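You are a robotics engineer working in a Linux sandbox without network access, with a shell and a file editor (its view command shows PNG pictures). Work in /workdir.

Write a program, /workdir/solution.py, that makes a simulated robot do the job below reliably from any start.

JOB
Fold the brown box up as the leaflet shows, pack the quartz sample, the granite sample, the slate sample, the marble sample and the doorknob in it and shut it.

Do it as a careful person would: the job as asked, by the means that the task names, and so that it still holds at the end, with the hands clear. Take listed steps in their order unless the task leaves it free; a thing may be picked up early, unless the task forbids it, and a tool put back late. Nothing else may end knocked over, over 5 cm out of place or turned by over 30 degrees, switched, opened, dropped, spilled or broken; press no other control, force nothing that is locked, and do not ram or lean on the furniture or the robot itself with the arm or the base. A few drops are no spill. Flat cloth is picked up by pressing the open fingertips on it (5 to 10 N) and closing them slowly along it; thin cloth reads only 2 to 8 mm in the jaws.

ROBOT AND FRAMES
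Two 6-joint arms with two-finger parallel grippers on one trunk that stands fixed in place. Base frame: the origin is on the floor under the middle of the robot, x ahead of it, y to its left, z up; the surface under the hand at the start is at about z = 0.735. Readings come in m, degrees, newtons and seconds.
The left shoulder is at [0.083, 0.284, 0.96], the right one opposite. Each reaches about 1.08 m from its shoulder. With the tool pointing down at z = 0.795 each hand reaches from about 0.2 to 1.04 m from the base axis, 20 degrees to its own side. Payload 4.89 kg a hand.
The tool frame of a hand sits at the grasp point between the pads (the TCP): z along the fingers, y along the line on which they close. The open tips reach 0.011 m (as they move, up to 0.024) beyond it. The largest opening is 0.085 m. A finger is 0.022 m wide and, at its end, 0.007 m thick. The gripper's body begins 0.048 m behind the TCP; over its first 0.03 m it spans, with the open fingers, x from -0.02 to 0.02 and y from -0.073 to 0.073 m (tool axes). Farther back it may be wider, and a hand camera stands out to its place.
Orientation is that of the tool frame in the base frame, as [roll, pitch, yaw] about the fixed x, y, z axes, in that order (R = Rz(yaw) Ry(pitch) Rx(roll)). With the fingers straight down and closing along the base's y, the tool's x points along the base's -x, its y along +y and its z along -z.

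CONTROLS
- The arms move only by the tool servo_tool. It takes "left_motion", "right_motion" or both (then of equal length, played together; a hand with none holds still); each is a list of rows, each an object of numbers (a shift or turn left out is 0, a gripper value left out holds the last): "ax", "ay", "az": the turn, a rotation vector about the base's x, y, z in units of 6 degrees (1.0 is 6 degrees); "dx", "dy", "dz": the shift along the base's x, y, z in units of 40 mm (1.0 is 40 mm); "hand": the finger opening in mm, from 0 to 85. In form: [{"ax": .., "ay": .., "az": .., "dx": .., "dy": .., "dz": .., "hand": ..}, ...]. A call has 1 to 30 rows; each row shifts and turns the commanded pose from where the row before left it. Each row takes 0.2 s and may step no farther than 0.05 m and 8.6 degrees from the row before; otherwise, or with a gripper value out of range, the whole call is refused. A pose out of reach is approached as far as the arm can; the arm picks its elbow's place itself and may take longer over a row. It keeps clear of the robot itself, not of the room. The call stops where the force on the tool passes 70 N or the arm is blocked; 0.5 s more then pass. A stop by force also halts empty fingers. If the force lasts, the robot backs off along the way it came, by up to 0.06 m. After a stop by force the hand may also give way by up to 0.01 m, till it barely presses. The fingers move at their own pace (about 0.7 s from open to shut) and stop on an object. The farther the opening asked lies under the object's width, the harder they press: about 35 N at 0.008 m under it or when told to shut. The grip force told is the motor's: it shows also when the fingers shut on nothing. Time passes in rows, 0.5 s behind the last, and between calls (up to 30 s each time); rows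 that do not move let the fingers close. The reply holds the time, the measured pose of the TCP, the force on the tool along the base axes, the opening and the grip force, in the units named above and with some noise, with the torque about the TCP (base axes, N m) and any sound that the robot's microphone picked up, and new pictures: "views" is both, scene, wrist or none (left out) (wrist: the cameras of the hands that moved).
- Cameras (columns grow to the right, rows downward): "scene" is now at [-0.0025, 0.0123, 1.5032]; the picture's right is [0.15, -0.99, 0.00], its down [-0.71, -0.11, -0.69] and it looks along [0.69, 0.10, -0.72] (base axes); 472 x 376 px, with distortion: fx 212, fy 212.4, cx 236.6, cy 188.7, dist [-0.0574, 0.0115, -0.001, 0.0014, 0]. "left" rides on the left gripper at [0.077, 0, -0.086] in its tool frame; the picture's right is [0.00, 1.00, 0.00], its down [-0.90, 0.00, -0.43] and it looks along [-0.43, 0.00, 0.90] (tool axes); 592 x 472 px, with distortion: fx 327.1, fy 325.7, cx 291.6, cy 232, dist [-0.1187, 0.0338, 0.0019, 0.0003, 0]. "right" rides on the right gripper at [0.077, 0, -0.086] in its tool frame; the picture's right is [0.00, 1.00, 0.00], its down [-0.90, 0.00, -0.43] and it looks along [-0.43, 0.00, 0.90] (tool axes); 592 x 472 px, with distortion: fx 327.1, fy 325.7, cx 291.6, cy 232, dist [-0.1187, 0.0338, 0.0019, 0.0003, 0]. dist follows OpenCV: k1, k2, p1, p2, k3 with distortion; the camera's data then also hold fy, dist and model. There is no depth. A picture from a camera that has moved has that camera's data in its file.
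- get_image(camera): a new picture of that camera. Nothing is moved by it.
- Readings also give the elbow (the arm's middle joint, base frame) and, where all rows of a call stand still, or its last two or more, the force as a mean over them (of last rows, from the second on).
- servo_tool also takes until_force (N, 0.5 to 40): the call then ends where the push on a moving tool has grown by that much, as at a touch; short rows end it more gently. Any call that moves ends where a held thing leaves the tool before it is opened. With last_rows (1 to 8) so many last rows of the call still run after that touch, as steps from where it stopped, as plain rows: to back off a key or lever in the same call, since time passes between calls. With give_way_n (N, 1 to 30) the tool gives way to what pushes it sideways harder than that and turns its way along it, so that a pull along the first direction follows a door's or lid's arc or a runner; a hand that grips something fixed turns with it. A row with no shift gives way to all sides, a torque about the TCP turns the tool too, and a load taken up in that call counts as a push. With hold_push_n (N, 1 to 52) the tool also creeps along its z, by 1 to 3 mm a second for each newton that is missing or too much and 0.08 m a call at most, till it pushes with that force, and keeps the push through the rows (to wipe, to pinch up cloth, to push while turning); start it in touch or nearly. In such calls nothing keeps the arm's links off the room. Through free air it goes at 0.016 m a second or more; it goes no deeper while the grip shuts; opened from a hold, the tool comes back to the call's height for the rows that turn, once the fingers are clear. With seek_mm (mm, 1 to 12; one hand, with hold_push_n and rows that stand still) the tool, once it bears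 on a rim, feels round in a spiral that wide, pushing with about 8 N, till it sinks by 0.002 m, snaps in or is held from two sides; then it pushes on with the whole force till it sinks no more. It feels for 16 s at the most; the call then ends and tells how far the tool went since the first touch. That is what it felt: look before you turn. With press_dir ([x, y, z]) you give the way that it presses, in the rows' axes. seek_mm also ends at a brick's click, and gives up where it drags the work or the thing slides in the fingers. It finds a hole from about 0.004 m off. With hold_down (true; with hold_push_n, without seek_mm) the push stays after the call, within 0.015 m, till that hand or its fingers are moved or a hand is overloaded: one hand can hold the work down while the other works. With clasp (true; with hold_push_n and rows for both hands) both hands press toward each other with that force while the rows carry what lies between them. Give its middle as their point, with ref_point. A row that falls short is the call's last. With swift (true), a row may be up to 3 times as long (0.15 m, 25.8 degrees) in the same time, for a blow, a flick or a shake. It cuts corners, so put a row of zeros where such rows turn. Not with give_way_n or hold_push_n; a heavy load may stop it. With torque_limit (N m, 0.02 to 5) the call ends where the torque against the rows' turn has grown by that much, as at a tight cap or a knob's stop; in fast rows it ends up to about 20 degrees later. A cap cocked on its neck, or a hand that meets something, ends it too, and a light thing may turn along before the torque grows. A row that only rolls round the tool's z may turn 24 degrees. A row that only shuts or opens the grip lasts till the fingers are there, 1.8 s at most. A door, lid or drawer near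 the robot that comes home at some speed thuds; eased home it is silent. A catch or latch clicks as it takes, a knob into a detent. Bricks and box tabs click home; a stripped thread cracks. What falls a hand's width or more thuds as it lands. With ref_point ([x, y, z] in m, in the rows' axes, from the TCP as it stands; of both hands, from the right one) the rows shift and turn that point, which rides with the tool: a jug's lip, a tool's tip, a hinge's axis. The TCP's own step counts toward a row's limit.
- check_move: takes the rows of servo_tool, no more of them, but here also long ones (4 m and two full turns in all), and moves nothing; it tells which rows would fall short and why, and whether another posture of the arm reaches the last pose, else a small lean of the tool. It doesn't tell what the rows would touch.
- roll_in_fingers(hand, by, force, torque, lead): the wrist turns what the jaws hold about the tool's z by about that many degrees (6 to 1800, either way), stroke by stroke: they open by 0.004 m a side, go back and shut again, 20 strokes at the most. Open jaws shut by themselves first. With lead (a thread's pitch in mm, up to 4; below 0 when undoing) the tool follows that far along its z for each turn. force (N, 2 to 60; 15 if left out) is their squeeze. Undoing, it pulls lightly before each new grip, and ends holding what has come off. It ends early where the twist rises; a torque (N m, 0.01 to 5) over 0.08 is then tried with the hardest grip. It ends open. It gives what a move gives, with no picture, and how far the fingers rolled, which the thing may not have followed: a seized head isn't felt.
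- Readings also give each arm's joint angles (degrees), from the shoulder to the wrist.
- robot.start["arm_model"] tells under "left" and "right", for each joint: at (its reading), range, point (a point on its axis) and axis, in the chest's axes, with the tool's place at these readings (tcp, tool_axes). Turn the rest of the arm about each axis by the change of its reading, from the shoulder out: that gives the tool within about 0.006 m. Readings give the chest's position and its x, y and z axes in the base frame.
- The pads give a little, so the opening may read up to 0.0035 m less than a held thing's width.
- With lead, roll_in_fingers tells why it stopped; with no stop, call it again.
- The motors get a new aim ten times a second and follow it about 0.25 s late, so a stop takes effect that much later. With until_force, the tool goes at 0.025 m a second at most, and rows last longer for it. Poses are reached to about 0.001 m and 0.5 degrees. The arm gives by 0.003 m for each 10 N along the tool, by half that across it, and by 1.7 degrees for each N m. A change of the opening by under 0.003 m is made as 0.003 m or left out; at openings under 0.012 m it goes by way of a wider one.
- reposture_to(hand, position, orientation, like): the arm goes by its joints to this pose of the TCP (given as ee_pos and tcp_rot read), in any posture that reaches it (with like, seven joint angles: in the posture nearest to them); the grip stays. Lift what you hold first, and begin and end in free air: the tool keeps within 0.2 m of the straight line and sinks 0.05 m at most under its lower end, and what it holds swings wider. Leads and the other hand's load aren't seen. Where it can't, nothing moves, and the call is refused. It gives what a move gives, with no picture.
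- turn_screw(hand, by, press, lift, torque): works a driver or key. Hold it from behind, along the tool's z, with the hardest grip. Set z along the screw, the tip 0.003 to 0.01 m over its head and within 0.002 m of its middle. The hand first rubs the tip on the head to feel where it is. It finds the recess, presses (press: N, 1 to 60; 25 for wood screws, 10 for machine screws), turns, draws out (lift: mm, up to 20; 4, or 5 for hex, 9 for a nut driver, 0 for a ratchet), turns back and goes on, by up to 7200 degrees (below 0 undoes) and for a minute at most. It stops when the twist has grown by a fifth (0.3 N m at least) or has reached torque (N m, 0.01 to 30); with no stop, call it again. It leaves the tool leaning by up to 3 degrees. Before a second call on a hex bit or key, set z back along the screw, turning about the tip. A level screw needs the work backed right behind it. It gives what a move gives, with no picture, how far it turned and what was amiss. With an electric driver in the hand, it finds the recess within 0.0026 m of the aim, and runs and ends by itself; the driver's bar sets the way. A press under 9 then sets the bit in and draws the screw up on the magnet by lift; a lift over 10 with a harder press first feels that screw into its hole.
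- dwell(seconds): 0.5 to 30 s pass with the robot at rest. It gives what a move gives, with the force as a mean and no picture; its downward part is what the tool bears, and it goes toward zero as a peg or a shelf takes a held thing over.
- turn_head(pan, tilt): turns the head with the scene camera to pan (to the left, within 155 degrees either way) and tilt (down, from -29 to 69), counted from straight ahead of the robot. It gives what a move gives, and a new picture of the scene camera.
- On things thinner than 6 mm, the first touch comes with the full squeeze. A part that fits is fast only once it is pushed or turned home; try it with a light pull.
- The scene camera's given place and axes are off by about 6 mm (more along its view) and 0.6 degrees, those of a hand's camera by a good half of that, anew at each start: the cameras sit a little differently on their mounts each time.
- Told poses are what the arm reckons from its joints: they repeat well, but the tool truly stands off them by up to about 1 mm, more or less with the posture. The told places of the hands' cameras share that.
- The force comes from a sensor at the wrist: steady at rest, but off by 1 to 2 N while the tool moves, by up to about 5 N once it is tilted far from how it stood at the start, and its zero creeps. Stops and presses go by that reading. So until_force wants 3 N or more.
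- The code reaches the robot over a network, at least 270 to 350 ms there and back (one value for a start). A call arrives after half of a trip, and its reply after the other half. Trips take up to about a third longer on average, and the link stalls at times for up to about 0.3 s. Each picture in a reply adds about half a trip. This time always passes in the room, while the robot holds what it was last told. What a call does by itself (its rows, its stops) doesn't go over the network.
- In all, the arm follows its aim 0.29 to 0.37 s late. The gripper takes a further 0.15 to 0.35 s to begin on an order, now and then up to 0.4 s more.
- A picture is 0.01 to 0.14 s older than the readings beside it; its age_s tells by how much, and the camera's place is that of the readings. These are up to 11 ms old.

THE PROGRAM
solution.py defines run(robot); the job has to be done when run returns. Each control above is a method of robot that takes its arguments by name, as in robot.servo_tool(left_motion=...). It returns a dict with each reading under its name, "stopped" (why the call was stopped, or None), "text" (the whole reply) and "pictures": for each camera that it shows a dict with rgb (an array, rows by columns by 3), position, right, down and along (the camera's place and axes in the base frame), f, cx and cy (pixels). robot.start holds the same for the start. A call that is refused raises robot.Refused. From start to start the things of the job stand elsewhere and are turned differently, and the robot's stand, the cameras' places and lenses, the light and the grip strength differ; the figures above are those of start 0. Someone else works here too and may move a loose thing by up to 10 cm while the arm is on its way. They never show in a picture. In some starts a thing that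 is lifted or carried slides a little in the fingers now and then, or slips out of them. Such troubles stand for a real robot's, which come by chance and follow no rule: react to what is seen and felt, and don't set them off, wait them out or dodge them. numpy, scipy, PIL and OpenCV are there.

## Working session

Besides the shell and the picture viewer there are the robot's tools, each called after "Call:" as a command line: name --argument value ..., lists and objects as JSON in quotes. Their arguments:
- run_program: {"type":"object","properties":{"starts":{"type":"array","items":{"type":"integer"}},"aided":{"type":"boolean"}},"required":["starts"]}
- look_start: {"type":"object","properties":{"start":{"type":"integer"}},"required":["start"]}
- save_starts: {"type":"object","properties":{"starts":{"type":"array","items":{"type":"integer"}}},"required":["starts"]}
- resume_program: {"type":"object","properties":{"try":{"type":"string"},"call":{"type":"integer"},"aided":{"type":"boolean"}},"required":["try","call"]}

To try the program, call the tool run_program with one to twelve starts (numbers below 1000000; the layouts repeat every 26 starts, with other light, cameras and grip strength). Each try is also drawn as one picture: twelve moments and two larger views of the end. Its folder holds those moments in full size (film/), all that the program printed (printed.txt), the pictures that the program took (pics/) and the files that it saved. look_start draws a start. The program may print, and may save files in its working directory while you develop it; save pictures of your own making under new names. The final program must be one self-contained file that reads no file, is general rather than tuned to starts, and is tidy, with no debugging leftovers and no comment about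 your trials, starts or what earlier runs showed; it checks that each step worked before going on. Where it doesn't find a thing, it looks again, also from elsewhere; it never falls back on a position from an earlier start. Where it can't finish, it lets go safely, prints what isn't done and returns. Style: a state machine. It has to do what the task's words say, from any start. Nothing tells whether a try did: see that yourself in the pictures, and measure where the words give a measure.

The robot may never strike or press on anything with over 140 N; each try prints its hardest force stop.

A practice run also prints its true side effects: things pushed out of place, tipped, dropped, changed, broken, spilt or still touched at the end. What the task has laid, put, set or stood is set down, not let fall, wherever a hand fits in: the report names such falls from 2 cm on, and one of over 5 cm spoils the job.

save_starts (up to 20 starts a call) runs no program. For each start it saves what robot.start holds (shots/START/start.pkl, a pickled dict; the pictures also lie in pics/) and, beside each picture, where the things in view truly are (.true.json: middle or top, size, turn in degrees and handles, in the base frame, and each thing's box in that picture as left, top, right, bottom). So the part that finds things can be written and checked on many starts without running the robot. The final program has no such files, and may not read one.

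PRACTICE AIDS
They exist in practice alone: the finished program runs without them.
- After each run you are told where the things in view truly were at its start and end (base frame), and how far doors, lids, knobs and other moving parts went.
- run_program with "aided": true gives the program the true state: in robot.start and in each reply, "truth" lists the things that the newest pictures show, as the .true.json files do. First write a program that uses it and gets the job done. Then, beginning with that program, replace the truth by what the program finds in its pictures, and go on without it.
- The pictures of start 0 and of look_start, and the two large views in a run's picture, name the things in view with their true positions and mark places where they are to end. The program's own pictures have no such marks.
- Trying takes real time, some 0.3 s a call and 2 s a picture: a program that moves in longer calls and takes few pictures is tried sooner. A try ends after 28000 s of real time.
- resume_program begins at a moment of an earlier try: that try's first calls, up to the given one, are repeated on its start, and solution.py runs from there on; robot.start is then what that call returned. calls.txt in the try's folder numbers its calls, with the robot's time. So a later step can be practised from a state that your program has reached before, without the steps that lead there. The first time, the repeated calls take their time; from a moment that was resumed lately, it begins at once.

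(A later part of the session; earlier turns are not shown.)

```bash
cd /workdir && cat dev/src/d_moves.py
```

```text
# ------------------------------------------------------------------ ways to free the card

def at_cloth(hands, tip, opening=0):
    """The left hand beyond the box, its wrist leaning away from the other arm and as far back as its reach needs."""
    return Pose(tip, leaning(back=np.interp(hands.frame.to_base(tip)[0], (960, 1110), (16, 38)), yaw=-10), opening)


def draw_off(hands, snag):
    """The left hand pinches cloth that is caught on the flat box and draws it off; returns whether it came.

    Cloth that is caught in the wing's crease does not come out across it, but slides along it to its end.
    """
    def pull(*corners, most):
        """Whether the cloth has followed the hand through the corners without pulling back harder than most."""
        tip, force, slack = hands.pose('left').tip, 0, 0
        for corner in corners:
            while (way := np.linalg.norm(corner - tip)) > 1:
                tip = tip + (corner - tip) * min(1, (15 if force < 0.4 * most else 8) / way)
                hands.go('left', at_cloth(hands, tip), step=5, rest=1)
                force = np.linalg.norm((hands.force('left') - unloaded)[:2])
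                slack = slack + 1 if force < 3 else 0
                if force > most or slack > 1 and np.linalg.norm(tip - snag.handle) > 55:
                    return force < most
        return force < 10

    above = at_cloth(hands, snag.handle, 62)
    hands.go('left', at_height(above, 60), rest=2)
    unloaded = hands.force('left')
    hands.go('left', at_height(above, 3), touch=5)
    hands.gather('left')
    if snag.end < 0:
        free = pull(snag.handle + vec(80, 20, 22), most=14)
    else:
        free = (snag.tip[0] > 78 and pull(snag.handle + vec(65, 20, 17), most=11)
                or pull(vec(100, snag.handle[1] + 20, 15), vec(145, max(snag.handle[1] + 100, 385), 17), most=20))
    hands.go('left', at_cloth(hands, snag.handle + vec(free * (snag.depth + 10), 10, 20)), step=10)
    hands.grip('left', 60)
    hands.go('left', at_height(hands.pose('left'), 110), step=15)
    return free


# ------------------------------------------------------------------ ways to bend card

def astride(crease, lean):
    """Tool axes with the jaws across a crease and the wrist leaning outward, and the side of the outer finger."""
    side = np.sign(crease.out @ (X + Y))
    return leaning(right=-side * lean, yaw=-90 if abs(crease.out @ X) > 0.5 else 0), side


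def peel(hands, crease, length, lift=38, push=13):
    """Starts a panel that lies flat on the table: a left fingertip presses on its cut edge and carries it up."""
    axes, side = astride(crease, 7)

    def pose(angle, radius, z):
        return finger_at(crease.back(angle, radius) + z * Z, axes, 40, side)

    hands.go('left', pose(0, length + 7, 70), pose(0, length + 7, 5), rest=3)
    unloaded = hands.force('left')
    z, radius = -0.7, length - 4
    hands.go('left', pose(0, length + 6, z), step=3.5, rest=3)
    z += np.clip(0.3 * ((hands.force('left') - unloaded)[2] - 1.5), -0.5, 2)
    for _ in range(3):
        hands.go('left', pose(0, radius, z), step=3.5, rest=3)
        missing = push - (hands.force('left') - unloaded) @ crease.out
        if missing < 2:
            break
        radius -= min(4, GIVE * missing)
    hands.go('left', *[pose(angle, radius, z) for angle in np.linspace(0, lift, 7)[1:]], step=5, rest=2)
    carried = (hands.force('left') - unloaded) @ crease.out > 4
    hands.go('left', pose(0, length + 7, length * sin(lift)), step=15)
    return carried


def bend_over(hands, crease, length, start, top, seconds, lean, bite=10, opening=24, pinch=0):
    """The left hand's outer finger takes a panel by its edge and bends it over."""
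    axes, side = astride(crease, lean)

    def pose(angle, clear=0):
        if angle < 90 - lean:
            point = crease.back(angle, length + clear - np.interp(angle, [20, 50], [pinch, 0])) + bite * axes[:, 2]
        else:
            point = crease.back(angle, length - bite)
        return finger_at(point, axes, opening, side)

    outside = pose(start, clear=9 + pinch)
    hands.go('left', at_height(outside, max(hands.pose('left').tip[2], 30)), rest=3)
    hands.go('left', outside, step=20)
    hands.go('left', *map(pose, np.linspace(start, top, 17)), step=10, rest=2)
    hands.wait(seconds)
    away = finger_at(crease.point + length * crease.out + (length + 25) * Z, axes, opening, side)
    hands.go('left', *map(pose, np.linspace(top, min(top - 65, 70), 6)), away, step=20)


def bend_near_side(hands, start, top, seconds):
    """The shut right hand comes up under the side that overhangs the table and bends it over."""
    crease = crease_of('near side').moved(-40 * Y)

    def pose(angle):
        axes = leaning(back=np.interp(angle, [90, 160], [48, 20]), yaw=np.interp(angle, [60, 140], [20, 0]))
        return Pose(crease.back(angle, 36) + FINGER_HALF_WIDTH * axes[:, 0], axes)

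    hands.go('right', shifted(pose(start), u=-22, z=90), shifted(pose(start), u=-22))
    hands.go('right', *map(pose, np.linspace(start, top, 17)), step=12, rest=2)
    hands.wait(seconds)
    hands.go('right', *map(pose, np.linspace(top, 75, 5)[1:]), shifted(pose(75), u=-10, z=50), step=20)


def pushing(crease, angle, radius, axes, length, span):
    """The pose at which the shut fingers just touch a panel's outer face; span is its extent in z or v."""
    direction, normal = crease.direction(angle), crease.normal(angle)
    along = np.abs(np.cross(crease.out, crease.up))
    hull = SHUT_FINGERS @ axes.T
    outward, sideways = radius + hull @ direction, hull @ along
    behind = (outward > 0) & (outward < length) & (sideways > span[0]) & (sideways < span[1])
    return Pose(crease.back(angle, radius) - (hull @ normal)[behind].max() * normal, axes)


def sweep(hands, hand, pose, start, top, leave, seconds=0, step=12):
    """Comes down outside a standing panel, pushes it round to top and leaves upward from the angle leave."""
    hands.go(hand, at_height(pose(start), 85), at_height(pose(start), 60))
    if not hands.go(hand, pose(start), touch=8):
        raise Setback('the fingers came down on something')
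    hands.go(hand, *map(pose, np.linspace(start, top, int((top - start) / 13) + 2)[1:]), step=step, rest=3)
    hands.wait(seconds)
    back = np.linspace(top, leave, int((top - leave) / 22) + 2)[1:]
    hands.go(hand, *map(pose, back), at_height(pose(leave), 85), step=20)


def bend_ear(hands, name, start, top, seconds=0):
    """Folds an ear in from its standing side."""
    hand, axes, radius = ('right', leaning(30, 15), 38) if 'front' in name else ('left', leaning(-30), 34)
    crease = crease_of(name, {PANELS[name].parent: 90}).moved(24 * Z)
    sweep(hands, hand, lambda angle: pushing(crease, angle, radius, axes, 57, (-21, 22)), start, top, 60, seconds)


def nudge_side(hands, name, top):
    """Pushes a standing side to the angle top: inward from outside or, for less than 90, outward from inside."""
    crease = crease_of(name).moved(-50 * Y)
    if top < 90:
        crease, top = crease._replace(out=-crease.out), 180 - top
    sweep(hands, 'right', lambda angle: pushing(crease, angle, 36, leaning(30, 15), 48, (-40, 40)),
          65, top, 70, step=6)


LIFT_SPOT = vec(-60, -166.6, 0)


def raise_front_wall(hands, top):
    """The shut right hand lifts the front wall by a spot of the inner wall that overhangs the table."""
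    crease, axes = crease_of('front wall').moved(LIFT_SPOT[0] * X), leaning(back=50)
    radius = (LIFT_SPOT - crease.point) @ crease.out

    def pose(angle):
        point = crease.back(angle, radius) - FINGER_HALF_THICKNESS * sin(max(angle, 0)) * crease.normal(angle)
        return Pose(point + FINGER_HALF_WIDTH * axes[:, 0], axes)

    hands.go('right', shifted(pose(-11), u=-35, z=100), shifted(pose(-11), u=-35))
    hands.go('right', *map(pose, np.linspace(-11, top, 12)), step=16, rest=2)
    out = shifted(pose(0.4 * top), u=-35)
    hands.go('right', *map(pose, np.linspace(top, 0.4 * top, 5)[1:]), out, shifted(out, z=50), step=20)


ROLL_U = -15.0
WALL_V = -78.3              # the middle of the doubled front wall
TABS = 2                    # each clicks as it drops into its slot


def roll_front_wall(hands):
    """One right finger stands the front wall up and the other one rolls the inner wall down."""
    def behind(wall, top, lean):
        crease = crease_of('wall top', {'front wall': wall}).moved(ROLL_U * X)
        clear = max(0, FINGER_HALF_THICKNESS * sin(wall + top + lean))
        return finger_at(crease.back(top, 33) - clear * crease.normal(top), leaning(lean), 46, 1)

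    def astride_wall(lean, z, opening):
        return finger_at(vec(ROLL_U, -83.1, z), leaning(lean), opening, -1)

    start = behind(30, 8, 28)
    hands.go('right', shifted(start, v=-25, z=80), shifted(start, v=-25), behind(36, 10, 30))
    hands.go('right', behind(55, 12, 40), behind(72, 18, 50), behind(85, 28, 55), astride_wall(55, 36, 46), step=12)
    for lean, z, opening in ((45, 30, 46), (35, 25, 46), (22, 22, 46), (10, 22, 36), (0, 5, 36), (0, 5, 24)):
        hands.go('right', astride_wall(lean, z, opening), step=5, turn=4, rest=2)
        if hands.force('right')[2] > 25:
            raise Setback('the inner wall does not roll')


def pinch_front_wall(hands):
    """Pinches the inner wall to the front wall. Its tabs may wedge on the base; a little lift frees them."""
    pinch = Pose(vec(ROLL_U, WALL_V + 1, 5), DOWN)
    for _ in range(4):
        hands.go('right', pinch, step=2, rest=6)
        if hands.opening('right') > 11:
            hands.go('right', shifted(pinch, z=5), step=2, rest=3)
        if hands.opening('right') < 11:
            return
        hands.go('right', shifted(pinch, v=6)._replace(opening=24), step=3, rest=3)
    raise Setback('the inner wall does not close up')


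def press_tabs_home(hands):
    """The left hand presses on the wall's top while the right one eases its pinch and pinches again."""
    pinch = hands.pose('right')
    above = Pose(vec(48, pinch.tip[1] - 1, 62), leaning(-35, yaw=-35))
    hands.go('left', shifted(above, v=60, z=25), above, rest=2)
    hands.go('left', at_height(above, WALL_TOP - 4), step=3, rest=2)
    for _ in range(4):
        hands.go('right', pinch._replace(opening=14), rest=6)
        if hands.clicks >= TABS:
            break
        hands.go('right', pinch, rest=6)
    hands.go('left', above, shifted(above, v=100, z=40))
    hands.go('right', pinch._replace(opening=30), rest=5)
    hands.rise('right', 70)


def press_front_wall(hands, u, depth):
    """Presses on the wall's top to send its tabs home."""
    above = Pose(vec(u, WALL_V, 62), DOWN)
    hands.go('right', at_height(above, 70), above, rest=3)
    hands.go('right', at_height(above, WALL_TOP - depth), step=3, rest=3)
    hands.rise('right', 75)


def under_lid(wall, lid, u, radius):
    """The shut left hand behind the lid's end, for these angles of back wall and lid."""
    lean, bite = 50, 15
    axes, crease = leaning(-lean), crease_of('lid', {'back wall': wall}).moved(u * X)
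    edge = crease.back(lid, radius)
    tip = edge + bite * (axes[:, 2] if wall + lid < 90 - lean else -crease.direction(lid))
    return Pose(tip + FINGER_HALF_THICKNESS * np.clip((180 - wall - lid - lean) / 15, -1, 1) * axes[:, 1], axes)


def raise_back_wall(hands, top):
    """Swings back wall and lid up by the wing that overhangs the table, and lets them sink back."""
    def pose(wall):
        return under_lid(wall, 0, -92, 141.7)

    hands.go('left', shifted(pose(-2), v=30, z=90), shifted(pose(-2), v=25))
    hands.go('left', *map(pose, np.linspace(-2, top, 13)), step=18, rest=2)
    hands.go('left', *map(pose, (80, 65, 50, 35, 25)), shifted(pose(25), v=70), step=30)


def over_corner(lid, radius=56, back=0):
    """The open left hand with one finger behind the back wall and the other on the lid."""
    opening = 70
    point = crease_of('lid', {'back wall': 90}).back(lid, radius)
    axes = leaning(-np.degrees(np.arccos((83.1 - point[1]) / opening)))
    return finger_at(point - back * axes[:, 2], axes, opening, -1)


def swing_lid_over(hands, wall):
    """Stands the back wall up and creases the lid, so that both stay leaning over the box."""
    start = max(8, wall - 19)
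    low = under_lid(start, 0, 0, 153.1)
    hands.go('left', shifted(low, v=40, z=90), shifted(low, v=30))
    hands.go('left', *[under_lid(angle, 0, 0, 153.1) for angle in np.linspace(start, 90, 9)],
             *[under_lid(90, angle, 0, 153.1) for angle in (10, 20, 30, 40, 50, 60, 68)], step=18, rest=2)
    hands.go('left', *[under_lid(90, angle, 0, 153.1) for angle in (55, 40, 25, 10)], over_corner(40, back=90),
             step=25)


def tuck_lid(hands, lid):
    """The left hand brings the lid down while the right one pushes its flap in past the front wall.

    The finger on the lid leads: the one behind the back wall would push the box along if it came first.
    """
    def at_flap(v, z):
        return Pose(vec(0, v, z) - FINGER_HALF_THICKNESS * leaning(15)[:, 1], leaning(15))

    lead = np.clip(lid + 20, 50, 66)
    hands.move(left=[over_corner(40, back=90)], right=[at_flap(-150, 120)])
    hands.move(left=[over_corner(lead - 12, back=55), over_corner(lead, back=25), over_corner(66, back=8),
                     over_corner(66)],
               right=[at_flap(-135, 110), at_flap(-125, 85), at_flap(-125, 85), at_flap(-110, 80)], step=10, rest=2)
    hands.go('right', at_flap(-88, 79), at_flap(-75, 69), at_flap(-60, 62), step=5, rest=2)
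    for angle, radius, v, z in ((74, 56, -61, 58), (80, 58, -66, 57), (85, 60, -69, 57)):
        hands.move(left=[over_corner(angle, radius)], right=[at_flap(v, z)], step=4, turn=2, rest=2)
    hands.go('right', at_flap(-95, 58), at_flap(-110, 100), step=10)
    hands.go('left', over_corner(91, 62), step=4, turn=2, rest=2)
    hands.go('left', over_corner(91, 62, back=80), step=10)


def press_lid(hands):
    above = Pose(vec(0, -55, 100), leaning(20))
    hands.go('right', above, at_height(above, 62))
    hands.go('right', at_height(above, WALL_TOP - 1), step=3, rest=2)
    hands.go('right', above, step=10)
```

```bash
cd /workdir && head -330 dev/src/e_job.py
```

```text
# ------------------------------------------------------------------ the job

SIDES = ('near side', 'far side')
FRONT_EARS = ('near front ear', 'far front ear')
BACK_EARS = ('near back ear', 'far back ear')
WINGS = ('near wing', 'far wing')
LID = ('lid', 'flap') + WINGS
SET_SHARE = 0.55            # the share of a bend that the card keeps
EAR_BENT_BACK = -28         # bending a side over bends its ears back against the end walls
OVERHANG_X = 46.0           # the base's middle lies this far from the table's edge while the box is folded
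PLACES = dict(zip(THINGS, ((-33, -37), (33, -37), (-33, 15), (33, 15), (0, 55))))
LOWEST_V = -19              # with a full grip the hand gets no nearer to the front wall
SHALLOW = 17                # with the fingertips this high the gripper's body clears the walls
SQUEEZE = 12                # an opening well under the width of any thing
Grip = namedtuple('Grip', 'solid pose width hang')

FRONT_LOCKED = {'front wall': 90, 'wall top': 81, 'inner wall': 98, **dict.fromkeys(SIDES + FRONT_EARS, 90)}
FRONT_SPRUNG = [{'front wall': 52, 'wall top': top, 'inner wall': inner, **dict.fromkeys(SIDES + FRONT_EARS, 87)}
                for top, inner in ((45, 55), (45, 20), (15, 5))]
LID_SHUT = {'back wall': 88, 'lid': 92, 'flap': 87}
LID_SPRUNG = {'back wall': 53, 'lid': 45, 'flap': 66}

OVER_BLANK = Pose(vec(18, 60, 250), leaning(back=1), 85)
OVER_FRONT = Pose(vec(15, -100, 185), leaning(12))
OVER_BACK = Pose(vec(15, 125, 185), leaning(-12))
OVER_LID = Pose(vec(10, 285, 185), leaning(-15))
OVER_TRAY = Pose(vec(15, -30, 185), leaning(8))
LEFT_ASIDE = Pose(vec(0, 370, 150), DOWN)


def gripping(kind, yaw):
    """Tool axes for gripping a thing. The knob lies farthest away, so for it the wrist leans more."""
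    return leaning(back=18 if kind == 'knob' else 10, yaw=yaw)


class Job:
    """The state machine. A state attempts one step, looks at what came of it and returns the next state's name."""

    STEPS = {
        'survey': 'find the box and the things to pack',
        'free_blank': 'get the flat box free of the cloth',
        'place_blank': 'slide the flat box to the edge of the table',
        'calibrate': 'measure the flat box closely',
        'fold_far_side': 'fold the far side up',
        'fold_near_side': 'fold the near side up',
        'fold_front_ears': 'fold the front ears in',
        'square_sides': 'square the sides',
        'raise_front': 'raise the front wall',
        'roll_front': 'roll the inner wall in',
        'lock_front': 'lock the inner wall',
        'shift_box': 'slide the box over to the things',
        'fold_back_ears': 'fold the back ears in',
        'raise_back': 'raise the back wall',
        'hold_lid': 'lay the lid back',
        'fold_wings': 'fold the wings in',
        'fold_flap': 'fold the flap in',
        'free_lid': 'let go of the lid',
        'pack': 'pack the samples and the doorknob',
        'swing_lid': 'swing the lid over',
        'shut_lid': 'shut the lid',
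        'slide_back': 'slide the box back from the edge',
    }
    MOST_VISITS = {'free_blank': 10, 'place_blank': 16, 'fold_front_ears': 7, 'fold_back_ears': 7, 'fold_wings': 7,
                   'pack': 18}

    def __init__(self, robot):
        self.hands, self.eyes = Hands(robot), Eyes()
        self.angles = self.eyes.angles
        self.troubles = (Setback, robot.Refused)
        self.state, self.visits = 'survey', Counter()
        self.holder = self.goal_y = self.fallen = self.free_spot = None
        self.things, self.bent_to = {}, {}
        self.snags, self.snag_depths, self.vain_pulls = [], {}, 0

    def run(self):
        try:
            while self.state != 'done':
                self.visits[self.state] += 1
                if self.visits[self.state] > self.MOST_VISITS.get(self.state, 5):
                    raise Setback('it does not come right')
                self.state = getattr(self, self.state)()
            print('The box is folded, packed and shut.')
        except self.troubles as trouble:
            self.give_up(trouble)

    @contextmanager
    def attempt(self):
        """Moves that may go wrong: the hands then back off, and the state goes on to look."""
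        try:
            yield
        except self.troubles as trouble:
            print(f'Trouble while trying to {self.STEPS[self.state]}: {trouble}')
            self.back_off()

    def back_off(self):
        """Lifts each hand that is not holding the work down clear of it."""
        for hand in HANDS:
            if hand != self.holder:
                try:
                    if self.hands.grips(hand):
                        self.release(hand)
                    self.hands.rise(hand, 110)
                except self.troubles as trouble:
                    print(f'Could not lift the {hand} hand: {trouble}')

    def release(self, hand):
        """Sets down what the hand grips, right where it is, and opens."""
        self.hands.go(hand, at_height(self.hands.pose(hand), 3), step=3, touch=4)
        self.hands.grip(hand, min(85, round(self.hands.opening(hand)) + 10))

    def give_up(self, trouble):
        self.holder = None
        self.back_off()
        steps = list(self.STEPS)
        print(f'Could not {self.STEPS[self.state]}: {trouble}.')
        print('Not done: ' + '; '.join(self.STEPS[step] for step in steps[steps.index(self.state):]) + '.')

    # ---- looking, holding and sliding

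    def view(self, hand, pose=None):
        if pose:
            with self.attempt():
                self.hands.settle(hand, pose)
        return View(hand, self.hands.picture(hand), self.hands.opening(hand), self.eyes.mounts[hand])

    def over_table(self, x, y, height, lean):
        """The open hand over a spot that is given in the base frame."""
        frame = self.hands.frame
        return Pose(frame.from_base(vec(x, y, TABLE_Z + height)), frame.axes.T @ leaning(back=lean), 85)

    def look(self, hand, pose, *names, panels=PANELS, cases=({},)):
        """Measures the box's place and the named panels' angles, from elsewhere if need be."""
        aside = 50 if hand == 'left' else -50
        for shift, least_fit in (((0, 0, 0), 0.15), ((0, 0, 70), 0.13), ((-30, aside, 40), 0.11), ((0, 0, 20), 0.08)):
            view = self.view(hand, shifted(pose, *shift))
            if self.eyes.track(view, names, panels, cases, least_fit):
                self.hands.frame = self.eyes.frame
                return view
        raise Setback('the box is not to be seen')

    def bears(self, hand):
        return self.holder == hand and self.hands.force(hand)[2] > 15

    def hold(self, hand, pose, newtons=35):
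        if not self.bears(hand):
            self.let_go()
            self.hands.go(hand, at_height(pose, 95), pose)
            self.hands.hold_down(hand, newtons)
            self.holder = hand

    def hold_base(self):
        self.hold('left', Pose(vec(10, 40, 8), leaning(-35)))

    def let_go(self, height=75):
        if self.holder:
            hand, self.holder = self.holder, None
            self.hands.rise(hand, height)

    @property
    def goal(self):
        return Frame(self.eyes.edge + OVERHANG_X, self.goal_y, 0)

    def is_placed(self, slack=1.0):
        """Whether the box lies square to the table's edge and overhangs it by as much as it should."""
        return np.all(np.abs(np.subtract(self.eyes.frame, self.goal)) < slack * vec(7, 15, 2.5))

    def drag_box(self, right_v, goal):
        """Both hands press on the box and slide it to the goal."""
        hands = self.hands
        left, right = Pose(vec(10, 205, 7), leaning(-8, 8)), Pose(vec(10, right_v, 7), leaning(20, 18))
        self.let_go(90)
        hands.move(left=[at_height(left, 90), left], right=[at_height(right, 90), right])
        hands.drag(goal, left=left, right=right)
        self.eyes.frame = goal
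        hands.rise('left', 75)
        hands.rise('right', 75)

    def next_bend(self, name, first, wanted, most):
        """How far to bend a panel: as far as first, and on later tries by what it has fallen short."""
        if name in self.bent_to and self.angles[name] > 0.7 * wanted:
            first = self.bent_to[name] + max(0, wanted - self.angles[name]) / SET_SHARE
        self.bent_to[name] = min(first, most)
        return self.bent_to[name]

    def fold_off_table(self, name, crease, top, seconds, lean, bite):
        """Bends a panel over with the left hand, peeling it off the table first if it still lies there."""
        length, rest = reach_of(name), self.angles[name]
        if rest < 15 and not any(peel(self.hands, crease, length, push=push) for push in (15, 19)):
            raise Setback(f'the {name} slips off the fingertip')
        start = max(np.degrees(np.arcsin((bite + 4) / length)), min(rest - 15, 60))
        bend_over(self.hands, crease, length, start, top, seconds, lean, bite)
        self.angles[name] = SET_SHARE * top

    # ---- getting ready

    def survey(self):
        """Finds the flat box, the table's edge and the things."""
        for spot in (None, (700, 220), (620, 120), (800, 300)):
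            view = self.view('left', spot and self.over_table(*spot, 330, lean=3))
            if self.eyes.find_blank(view) and self.eyes.find_edge(view):
                break
        else:
            raise Setback('no flat box is to be seen on a table')
        self.hands.frame = self.eyes.frame
        self.find_things(list(THINGS), self.eyes.frame.y - 290)
        self.goal_y = max(thing.frame.y for thing in self.things.values()) + 250
        return 'place_blank'

    def find_things(self, names, y):
        """Looks over the table about this y, from one place after another, until the named things are sure."""
        found = []
        for dx, dy, height, lean in ((0, 0, 250, 8), (-20, 60, 210, 4), (60, -40, 200, 14), (0, 110, 250, 8),
                                     (0, -110, 250, 8), (-70, 0, 250, 0)):
            view = self.view('right', self.over_table(self.eyes.edge + 130 + dx, y + dy, height, lean))
            found = distinct(found + self.eyes.things(view))
            self.things = named(found, names)
            if sum(thing.fit > SURE_FIT for thing in self.things.values()) == len(names):
                return
        if not self.things:
            raise Setback('nothing is to be seen of the ' + ', the '.join(names))

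    def place_blank(self):
        """Drags the flat box square to the table's edge, so that its near panels can be reached from below."""
        hands, eyes = self.hands, self.eyes
        self.let_go()
        hands.go('right', self.over_table(eyes.edge + 60, self.goal_y - 330, 200, lean=8))
        view = self.view('left', OVER_BLANK)
        if not eyes.find_blank(view):
            return 'survey'
        eyes.find_edge(view)
        hands.frame, self.snags = eyes.frame, eyes.cloth_on_blank(view)
        if self.snags:
            return 'free_blank'
        if self.is_placed():
            return 'calibrate'
        with self.attempt():
            self.drag_box(-105, self.goal)
        return 'place_blank'

    def free_blank(self):
        """A short drag leaves loose cloth behind. Cloth that lies far in, or has stayed as far in, is caught."""
        hands = self.hands
        caught = [snag for snag in self.snags if snag.depth > self.snag_depths.get(snag.end, 22) - 10]
        self.snag_depths.update({snag.end: snag.depth for snag in caught[:1] or self.snags})
        if self.vain_pulls == 3:
            raise Setback('the cloth is stuck in the card, and would be dragged along')
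        with self.attempt():
            if caught:
                hands.go('left', at_height(at_cloth(hands, caught[0].handle, 62), 130))
                self.hold('right', Pose(vec(-25, -8, 9), leaning(back=36, yaw=65)), newtons=45)
                self.vain_pulls += not draw_off(hands, caught[0])
            else:
                self.drag_box(-105, Frame(*hands.frame.to_base(-28 * X)[:2], hands.frame.yaw))
        return 'place_blank'

    def calibrate(self):
        """Views of the flat box with each hand turned two ways tell how the cameras sit and where the box is."""
        views = [self.view('left', OVER_BLANK), self.view('left', Pose(vec(0, 70, 220), leaning(yaw=-90)))]
        self.hands.go('left', Pose(vec(90, 200, 170), leaning(yaw=-90), 40))
        views += [self.view('right', Pose(vec(0, -70, 220), leaning(back=5, yaw=90))),
                  self.view('right', Pose(vec(5, -60, 205), leaning(14, 6)))]
        if not self.eyes.calibrate(views, self.eyes.frame):
            return 'place_blank'
        self.eyes.find_edge(views[0])
        self.hands.frame = self.eyes.frame
        return 'fold_far_side'

    # ---- folding, in the leaflet's order

    def fold_far_side(self):
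        with self.attempt():
            self.hold('right', Pose(vec(-18, -30, 8), leaning(40)))
            top = self.next_bend('far side', 165, 88, 174)
            self.fold_off_table('far side', crease_of('far side').moved(30 * Y), top, 8, lean=10, bite=12)
            self.angles.update({'far front ear': EAR_BENT_BACK, 'far back ear': EAR_BENT_BACK})
        self.look('left', Pose(vec(30, 90, 185), leaning(yaw=-90), 24), 'far side')
        return 'fold_near_side' if self.angles['far side'] > 83 else 'fold_far_side'

    def fold_near_side(self):
        with self.attempt():
            if not self.is_placed(4):
                self.drag_box(0, self.goal)
            else:
                if self.holder == 'right':
                    self.let_go()
                self.hands.go('right', Pose(vec(-130, -90, 110), leaning(back=40, yaw=20)))
                self.hold_base()
                top = self.next_bend('near side', 164, 88, 174)
                bend_near_side(self.hands, min(self.angles['near side'] - 22, 60), top, 8)
                self.angles.update({'near side': 89, 'near front ear': EAR_BENT_BACK, 'near back ear': EAR_BENT_BACK})
        self.look('right', OVER_FRONT, *SIDES, *FRONT_EARS)
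        return 'fold_front_ears' if self.angles['near side'] > 83 else 'fold_near_side'

    def fold_ear(self, name, first, wanted):
        start = min(self.angles[name] - 17, 55 if self.angles[name] > 50 else EAR_BENT_BACK - 17)
        top = self.next_bend(name, first, wanted, 175)
        bend_ear(self.hands, name, start, top, 3 * (top == 175))
        self.angles[name] = wanted

    def fold_front_ears(self):
        """Folds one ear for each visit. A side that leans inward would drive its ear into the base."""
        with self.attempt():
            self.hold_base()
            ear = next(name for name in FRONT_EARS if self.angles[name] < 74)
            if self.angles[PANELS[ear].parent] > 91.5:
                nudge_side(self.hands, PANELS[ear].parent, 72)
            self.fold_ear(ear, 160, 83)
        self.look('right', OVER_FRONT, *SIDES, *FRONT_EARS)
        return 'square_sides' if min(self.angles[name] for name in FRONT_EARS) >= 74 else 'fold_front_ears'

    def square_sides(self):
        """Folding the ears pulls the sides outward, and then the ears stand too high for the wall top."""
        tries = self.visits['square_sides']
        with self.attempt():
            self.hold_base()
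            for name in reversed(SIDES):
                if self.angles[name] < 88:
                    nudge_side(self.hands, name, 90 + 7 * tries)
        self.look('right', OVER_FRONT, *SIDES, *FRONT_EARS)
        return 'raise_front' if min(self.angles[name] for name in SIDES) > 87.5 - 1.5 * tries else 'square_sides'

    def raise_front(self):
        with self.attempt():
            if not self.is_placed(3) or self.hands.frame.to_base(LIFT_SPOT)[0] > self.eyes.edge - 5:
                self.drag_box(0, self.goal)
            else:
                self.hold_base()
                raise_front_wall(self.hands, 85)
                self.angles.update({'front wall': 41, 'wall top': 3, 'inner wall': 1})
```

```bash
cd /workdir && tail -n +331 dev/src/e_job.py
```

```text
        self.look('right', OVER_FRONT, *SIDES, *FRONT_EARS, 'front wall')
        return 'roll_front' if self.angles['front wall'] > 34 else 'raise_front'

    def roll_front(self):
        self.hands.clicks = 0
        with self.attempt():
            self.hold_base()
            roll_front_wall(self.hands)
            pinch_front_wall(self.hands)
            self.let_go()
            press_tabs_home(self.hands)
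        return self.check_front()

    def lock_front(self):
        """Presses along the top of a wall that stands, but whose tabs have not both been heard to go home."""
        with self.attempt():
            self.hold_base()
            for u in (ROLL_U, 40, -40):
                if self.hands.clicks < TABS:
                    press_front_wall(self.hands, u, 1 + 3 * self.visits['lock_front'])
        return self.check_front()

    def check_front(self):
        self.look('right', OVER_FRONT, cases=[FRONT_LOCKED] + FRONT_SPRUNG)
        if self.angles['front wall'] < 90:
            return 'roll_front'
        return 'shift_box' if self.hands.clicks >= TABS or self.visits['lock_front'] > 1 else 'lock_front'

    def shift_box(self):
        """Draws the box toward the things by its front wall, so that the right hand can reach the lid."""
        hands = self.hands
        if self.visits['shift_box'] == 1:
            self.find_things(list(THINGS), self.goal_y - 284)
            self.goal_y = min(self.goal_y, max(thing.frame.y for thing in self.things.values()) + 155)
        pinch = Pose(vec(ROLL_U, WALL_V, 15), DOWN, 30)
        with self.attempt():
            self.let_go(100)
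            hands.go('right', at_height(pinch, 80), at_height(pinch, 60))
            if not hands.go('right', pinch, touch=8):
                raise Setback('the fingers came down on something')
            hands.go('right', pinch._replace(opening=0), rest=6)
            hands.frame = self.eyes.frame = self.goal
            hands.go('right', pinch._replace(opening=0), step=12, rest=2)
            hands.go('right', pinch, rest=5)
            hands.rise('right', 90)
        self.look('left', OVER_BACK, *BACK_EARS)
        return 'fold_back_ears' if self.is_placed(1.5) else 'shift_box'

    def hold_tray(self):
        self.hold('right', Pose(vec(0, 5, 8), leaning(22)))

    def fold_back_ears(self):
        """Folds one ear for each visit."""
        with self.attempt():
            for ear in [name for name in BACK_EARS if self.angles[name] < 84][:1]:
                self.hold_tray()
                self.fold_ear(ear, 174, 92)
        self.look('left', OVER_BACK, *BACK_EARS)
        if not self.is_placed(3):
            return 'shift_box'
        return 'raise_back' if min(self.angles[name] for name in BACK_EARS) >= 84 else 'fold_back_ears'

    def raise_back(self):
        with self.attempt():
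            self.hold_tray()
            raise_back_wall(self.hands, 97)
            self.hands.rise('left', 150)
            self.angles['back wall'] = 34
        self.look('left', shifted(OVER_LID, v=30, z=50), 'back wall')
        return 'hold_lid' if self.angles['back wall'] > 22 else 'raise_back'

    def hold_lid(self):
        """The right hand presses the lid down on the table; the light tray rocks up behind it."""
        hands, axes = self.hands, leaning(35, 10)
        with self.attempt():
            self.let_go(110)
            hands.move(left=[LEFT_ASIDE], right=[Pose(vec(0, 120, 190), axes)])
            hands.go('right', Pose(vec(0, 175, 140), axes))
            hands.go('right', Pose(vec(0, 190, 60), axes), Pose(vec(0, 190, 10), axes), step=15)
            hands.hold_down('right')
            self.holder = 'right'
        if not self.bears('right'):
            self.look('right', OVER_TRAY, 'back wall')
            return 'hold_lid'
        self.angles['back wall'] = 0
        return self.check_lid()

    def check_lid(self, *names):
        """Looks at the lid that the right hand holds down and tells what it still needs."""
        if not self.bears('right'):
            self.holder = None
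            self.back_off()
            self.look('right', OVER_TRAY, 'back wall')
            return 'hold_lid'
        self.hands.rise('left', 110)
        self.look('left', OVER_LID, *names, panels=LID)
        if min(self.angles[name] for name in WINGS) < 88:
            return 'fold_wings'
        return 'fold_flap' if self.angles['flap'] < 56 else 'free_lid'

    def fold_wings(self):
        """Folds one wing for each visit."""
        hands = self.hands
        name = next(name for name in WINGS if self.angles[name] < 88)
        crease, seconds = crease_of(name), 5 if name in self.bent_to else 2
        with self.attempt():
            hands.go('left', Pose(vec(0, 260, 110) + 110 * crease.out, leaning(yaw=-90), 40))
            if name == 'near wing':
                start = np.clip(self.angles[name] - 15, 0, 50)
                bend_over(hands, crease, reach_of(name), start, 178, seconds, lean=22, opening=40, pinch=4)
            else:
                self.fold_off_table(name, crease, 178, seconds, lean=12, bite=10)
            self.angles[name], self.bent_to[name] = 98, 178
        return self.check_lid(name)

    def fold_flap(self):
        """The flap is left short of square: pressing on the inner wall, it is what keeps the lid shut."""
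        with self.attempt():
            self.fold_off_table('flap', crease_of('flap'), self.next_bend('flap', 130, 66, 150), 0, lean=12, bite=10)
        return self.check_lid('flap')

    def free_lid(self):
        hands, pose = self.hands, self.hands.pose('right')
        with self.attempt():
            hands.go('left', LEFT_ASIDE)
            self.holder = None
            hands.settle('right', shifted(pose, v=-10, z=50), shifted(pose, v=-60, z=130), step=20)
        self.angles['back wall'] = 30
        return 'pack'

    # ---- packing

    def pack(self):
        """Looks into the box and fills the first free place. What has fallen is picked up and set down anew."""
        inside = self.eyes.contents(self.look('right', OVER_TRAY, 'back wall'))
        filled = [name for name in THINGS if name != self.fallen and any(self.lies_at(thing, name) for thing in inside)]
        all_in = sorted(thing.solid.kind for thing in inside) == sorted(kind for kind, _ in THINGS.values())
        if len(filled) == len(THINGS) or all_in and not self.fallen:
            return 'swing_lid'
        name, self.fallen = self.fallen or next(name for name in THINGS if name not in filled), None
        alike = [other for other in THINGS if THINGS[other][0] == THINGS[name][0] and other not in filled]
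        strays = [thing for thing in inside
                  if thing.solid.kind == THINGS[name][0] and not any(self.lies_at(thing, other) for other in filled)]
        just_seen = bool(strays) or name not in self.things
        if not strays and just_seen:
            self.find_things(alike, self.eyes.frame.y - 190)
        thing = strays[0] if strays else self.things.pop(name if name in self.things else next(iter(self.things)))
        with self.attempt():
            others = [other for other in inside + list(self.things.values()) if apart(other, thing.frame) > 20]
            if not self.put(self.pick(thing, others, just_seen), *PLACES[name]):
                self.fallen = name
                self.eyes.falls.append(self.hands.tcp('right')[0][:2])
        return 'pack'

    def spot_of(self, thing):
        """A thing's u, v and yaw."""
        frame = self.eyes.frame
        return *frame.from_base(vec(*thing.frame[:2], 0))[:2], wrapped(thing.frame.yaw - frame.yaw, 180)

    def lies_at(self, thing, name):
        solid, (u, v, yaw) = thing.solid, self.spot_of(thing)
        square = solid.kind == 'knob' or abs(yaw) < 15
        low = thing.floor + solid.top[:, 2].max() < WALL_TOP - 10
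        near = np.all(np.abs(vec(u, v) - PLACES[name]) < (9, 9 + (FLAT[1] - solid.width) / 2))
        return solid.kind == THINGS[name][0] and square and low and near

    def grips_for(self, thing):
        """Ways to grip a thing, the best first: across it or along it, deep or shallow, wide or tight."""
        solid, (u, v, yaw) = thing.solid, self.spot_of(thing)
        deep, yaw = thing.floor + solid.middle - 4, 0 if solid.length == solid.width else yaw
        for turn, off, z, room in product((0, 90), (0, 7, -7), (deep, max(deep, SHALLOW)), (18, 8)):
            axes, width = gripping(solid.kind, wrapped(yaw + turn, 180)), solid.length if turn else solid.width
            tip = vec(u, v, z) + (7 * axes[:, 2] + off * axes[:, 0]) * (1, 1, 0)
            yield Grip(solid, Pose(tip, axes, width + room), width, z - thing.floor - solid.foot[:, 2].min())

    def has_room(self, pose, others):
        """Whether the fingers are clear of the box's walls and of the other things."""
        hull = finger_hull(pose)
        blocked = (hull[:, 2] < WALL_TOP - 1) & (np.abs(np.abs(hull[:, :2]).max(axis=1) - 78) < 5)
        for other in others:
            within = other.frame.from_base(self.eyes.frame.to_base(hull - other.floor * Z))
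            blocked |= np.all(np.abs(within) < np.abs(other.solid.top).max(axis=0), axis=1)
        return not blocked.any()

    def pick(self, thing, others, just_seen):
        """Looks at a thing closely and grips it; returns the grip."""
        hands, pose = self.hands, next(self.grips_for(thing)).pose
        view = self.view('right', pose._replace(tip=pose.tip - 105 * pose.axes[:, 2]))
        thing = self.eyes.closer(view, thing) or just_seen and thing.fit > 0.2 and thing
        if not thing:
            raise Setback('the thing is no longer where it was')
        grip = next((grip for grip in self.grips_for(thing) if self.has_room(grip.pose, others)), None)
        if grip is None:
            raise Setback('there is no room for the fingers')
        hands.go('right', at_height(grip.pose, 80), shifted(grip.pose, z=28))
        if not hands.go('right', grip.pose, touch=6) and hands.pose('right').tip[2] > grip.pose.tip[2] + 5:
            raise Setback('the fingers came down on something')
        width = round(hands.grip('right', SQUEEZE))
        if not hands.grips('right'):
            hands.grip('right', grip.pose.opening)
            raise Setback('the thing is not in the grip')
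        self.free_spot = self.free_spot or thing
        return grip._replace(width=max(width, thing.solid.width))

    def set_down(self, pose, lowest, opening):
        """Lowers the held thing until it touches, and opens."""
        self.hands.go('right', at_height(pose, lowest), step=3, touch=4)
        self.hands.go('right', self.hands.pose('right')._replace(opening=opening), rest=4)

    def put(self, grip, u, v):
        """Carries the held thing to its place; returns whether it got there.

        A sample that is gripped by its ends does not fit in. It is set down on the board, to be gripped anew.
        """
        hands, start, high = self.hands, self.hands.pose('right'), WALL_TOP + 9 + grip.hang
        by_its_ends = grip.width > FLAT[0] - 8
        if by_its_ends:
            goal = start._replace(tip=vec(*self.spot_of(self.free_spot)[:2], BOARD + grip.hang))
        else:
            axes = gripping(grip.solid.kind, 90 * (grip.solid.kind == 'knob'))
            goal = start._replace(tip=vec(u, max(v, LOWEST_V), CARD + grip.hang) + 7 * axes[:, 2] * (1, 1, 0), axes=axes)
        path = [at_height(start, high), at_height(goal, high)]
        if start.tip[1] < -135 and not by_its_ends:
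            over_wall = [goal._replace(tip=vec(15, v, z)) for v, z in ((-135, high), (-60, high), (-48, high - 10))]
            path = [at_height(start, high - 24), *over_wall, at_height(goal, high - 12)]
        hands.go('right', *path, shifted(goal, z=25), step=25, carrying=True)
        if not hands.grips('right'):
            print('The thing has slipped out of the fingers.')
            hands.rise('right', 85)
            return False
        self.set_down(goal, goal.tip[2] - 6, grip.width + 8)
        if v < LOWEST_V and not by_its_ends:
            hands.go('right', at_height(hands.pose('right'), SHALLOW), rest=1)
            hands.grip('right', SQUEEZE)
            lifted = shifted(hands.pose('right'), z=3)
            moved = shifted(lifted, v=v - LOWEST_V)
            hands.go('right', lifted, moved, step=6)
            self.set_down(moved, SHALLOW - 5, grip.width + 6)
        hands.go('right', at_height(hands.pose('right'), 85), step=20)
        return not by_its_ends

    # ---- shutting

    def swing_lid(self):
        aside = Pose(vec(15, -170, 200), leaning(25))
        with self.attempt():
            self.hands.go('right', aside)
            swing_lid_over(self.hands, self.angles['back wall'])
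            self.angles.update({'back wall': 51, 'lid': 34})
        self.look('right', aside, 'back wall', 'lid')
        return 'shut_lid' if self.angles['back wall'] + self.angles['lid'] > 65 else 'swing_lid'

    def lid_is_shut(self):
        self.look('right', OVER_TRAY, 'lid', cases=(LID_SHUT, LID_SPRUNG))
        return self.angles['back wall'] + self.angles['lid'] > 175

    def shut_lid(self):
        with self.attempt():
            tuck_lid(self.hands, self.angles['lid'])
            press_lid(self.hands)
        self.hands.go('left', Pose(vec(0, 260, 170), leaning(-15), 70))
        return 'slide_back' if self.lid_is_shut() else 'shut_lid'

    def slide_back(self):
        """Pushes the shut box by its near side until it stands wholly on the table."""
        hands = self.hands
        push = Pose(vec(-78 - FINGER_HALF_WIDTH, 0, 16), leaning(back=15), 85)
        travel = self.eyes.edge + 90 - hands.frame.x
        with self.attempt():
            hands.go('right', shifted(push, u=-20, z=70), shifted(push, u=-20))
            hands.go('right', shifted(push, u=travel), step=8)
            hands.go('right', shifted(push, u=travel - 20), shifted(push, u=travel - 20, z=70))
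            hands.frame = self.eyes.frame = hands.frame._replace(x=hands.frame.x + travel)
        if not self.lid_is_shut():
            return 'shut_lid'
        return 'done' if hands.frame.x > self.eyes.edge + 77 else 'slide_back'


def run(robot):
    Job(robot).run()
```

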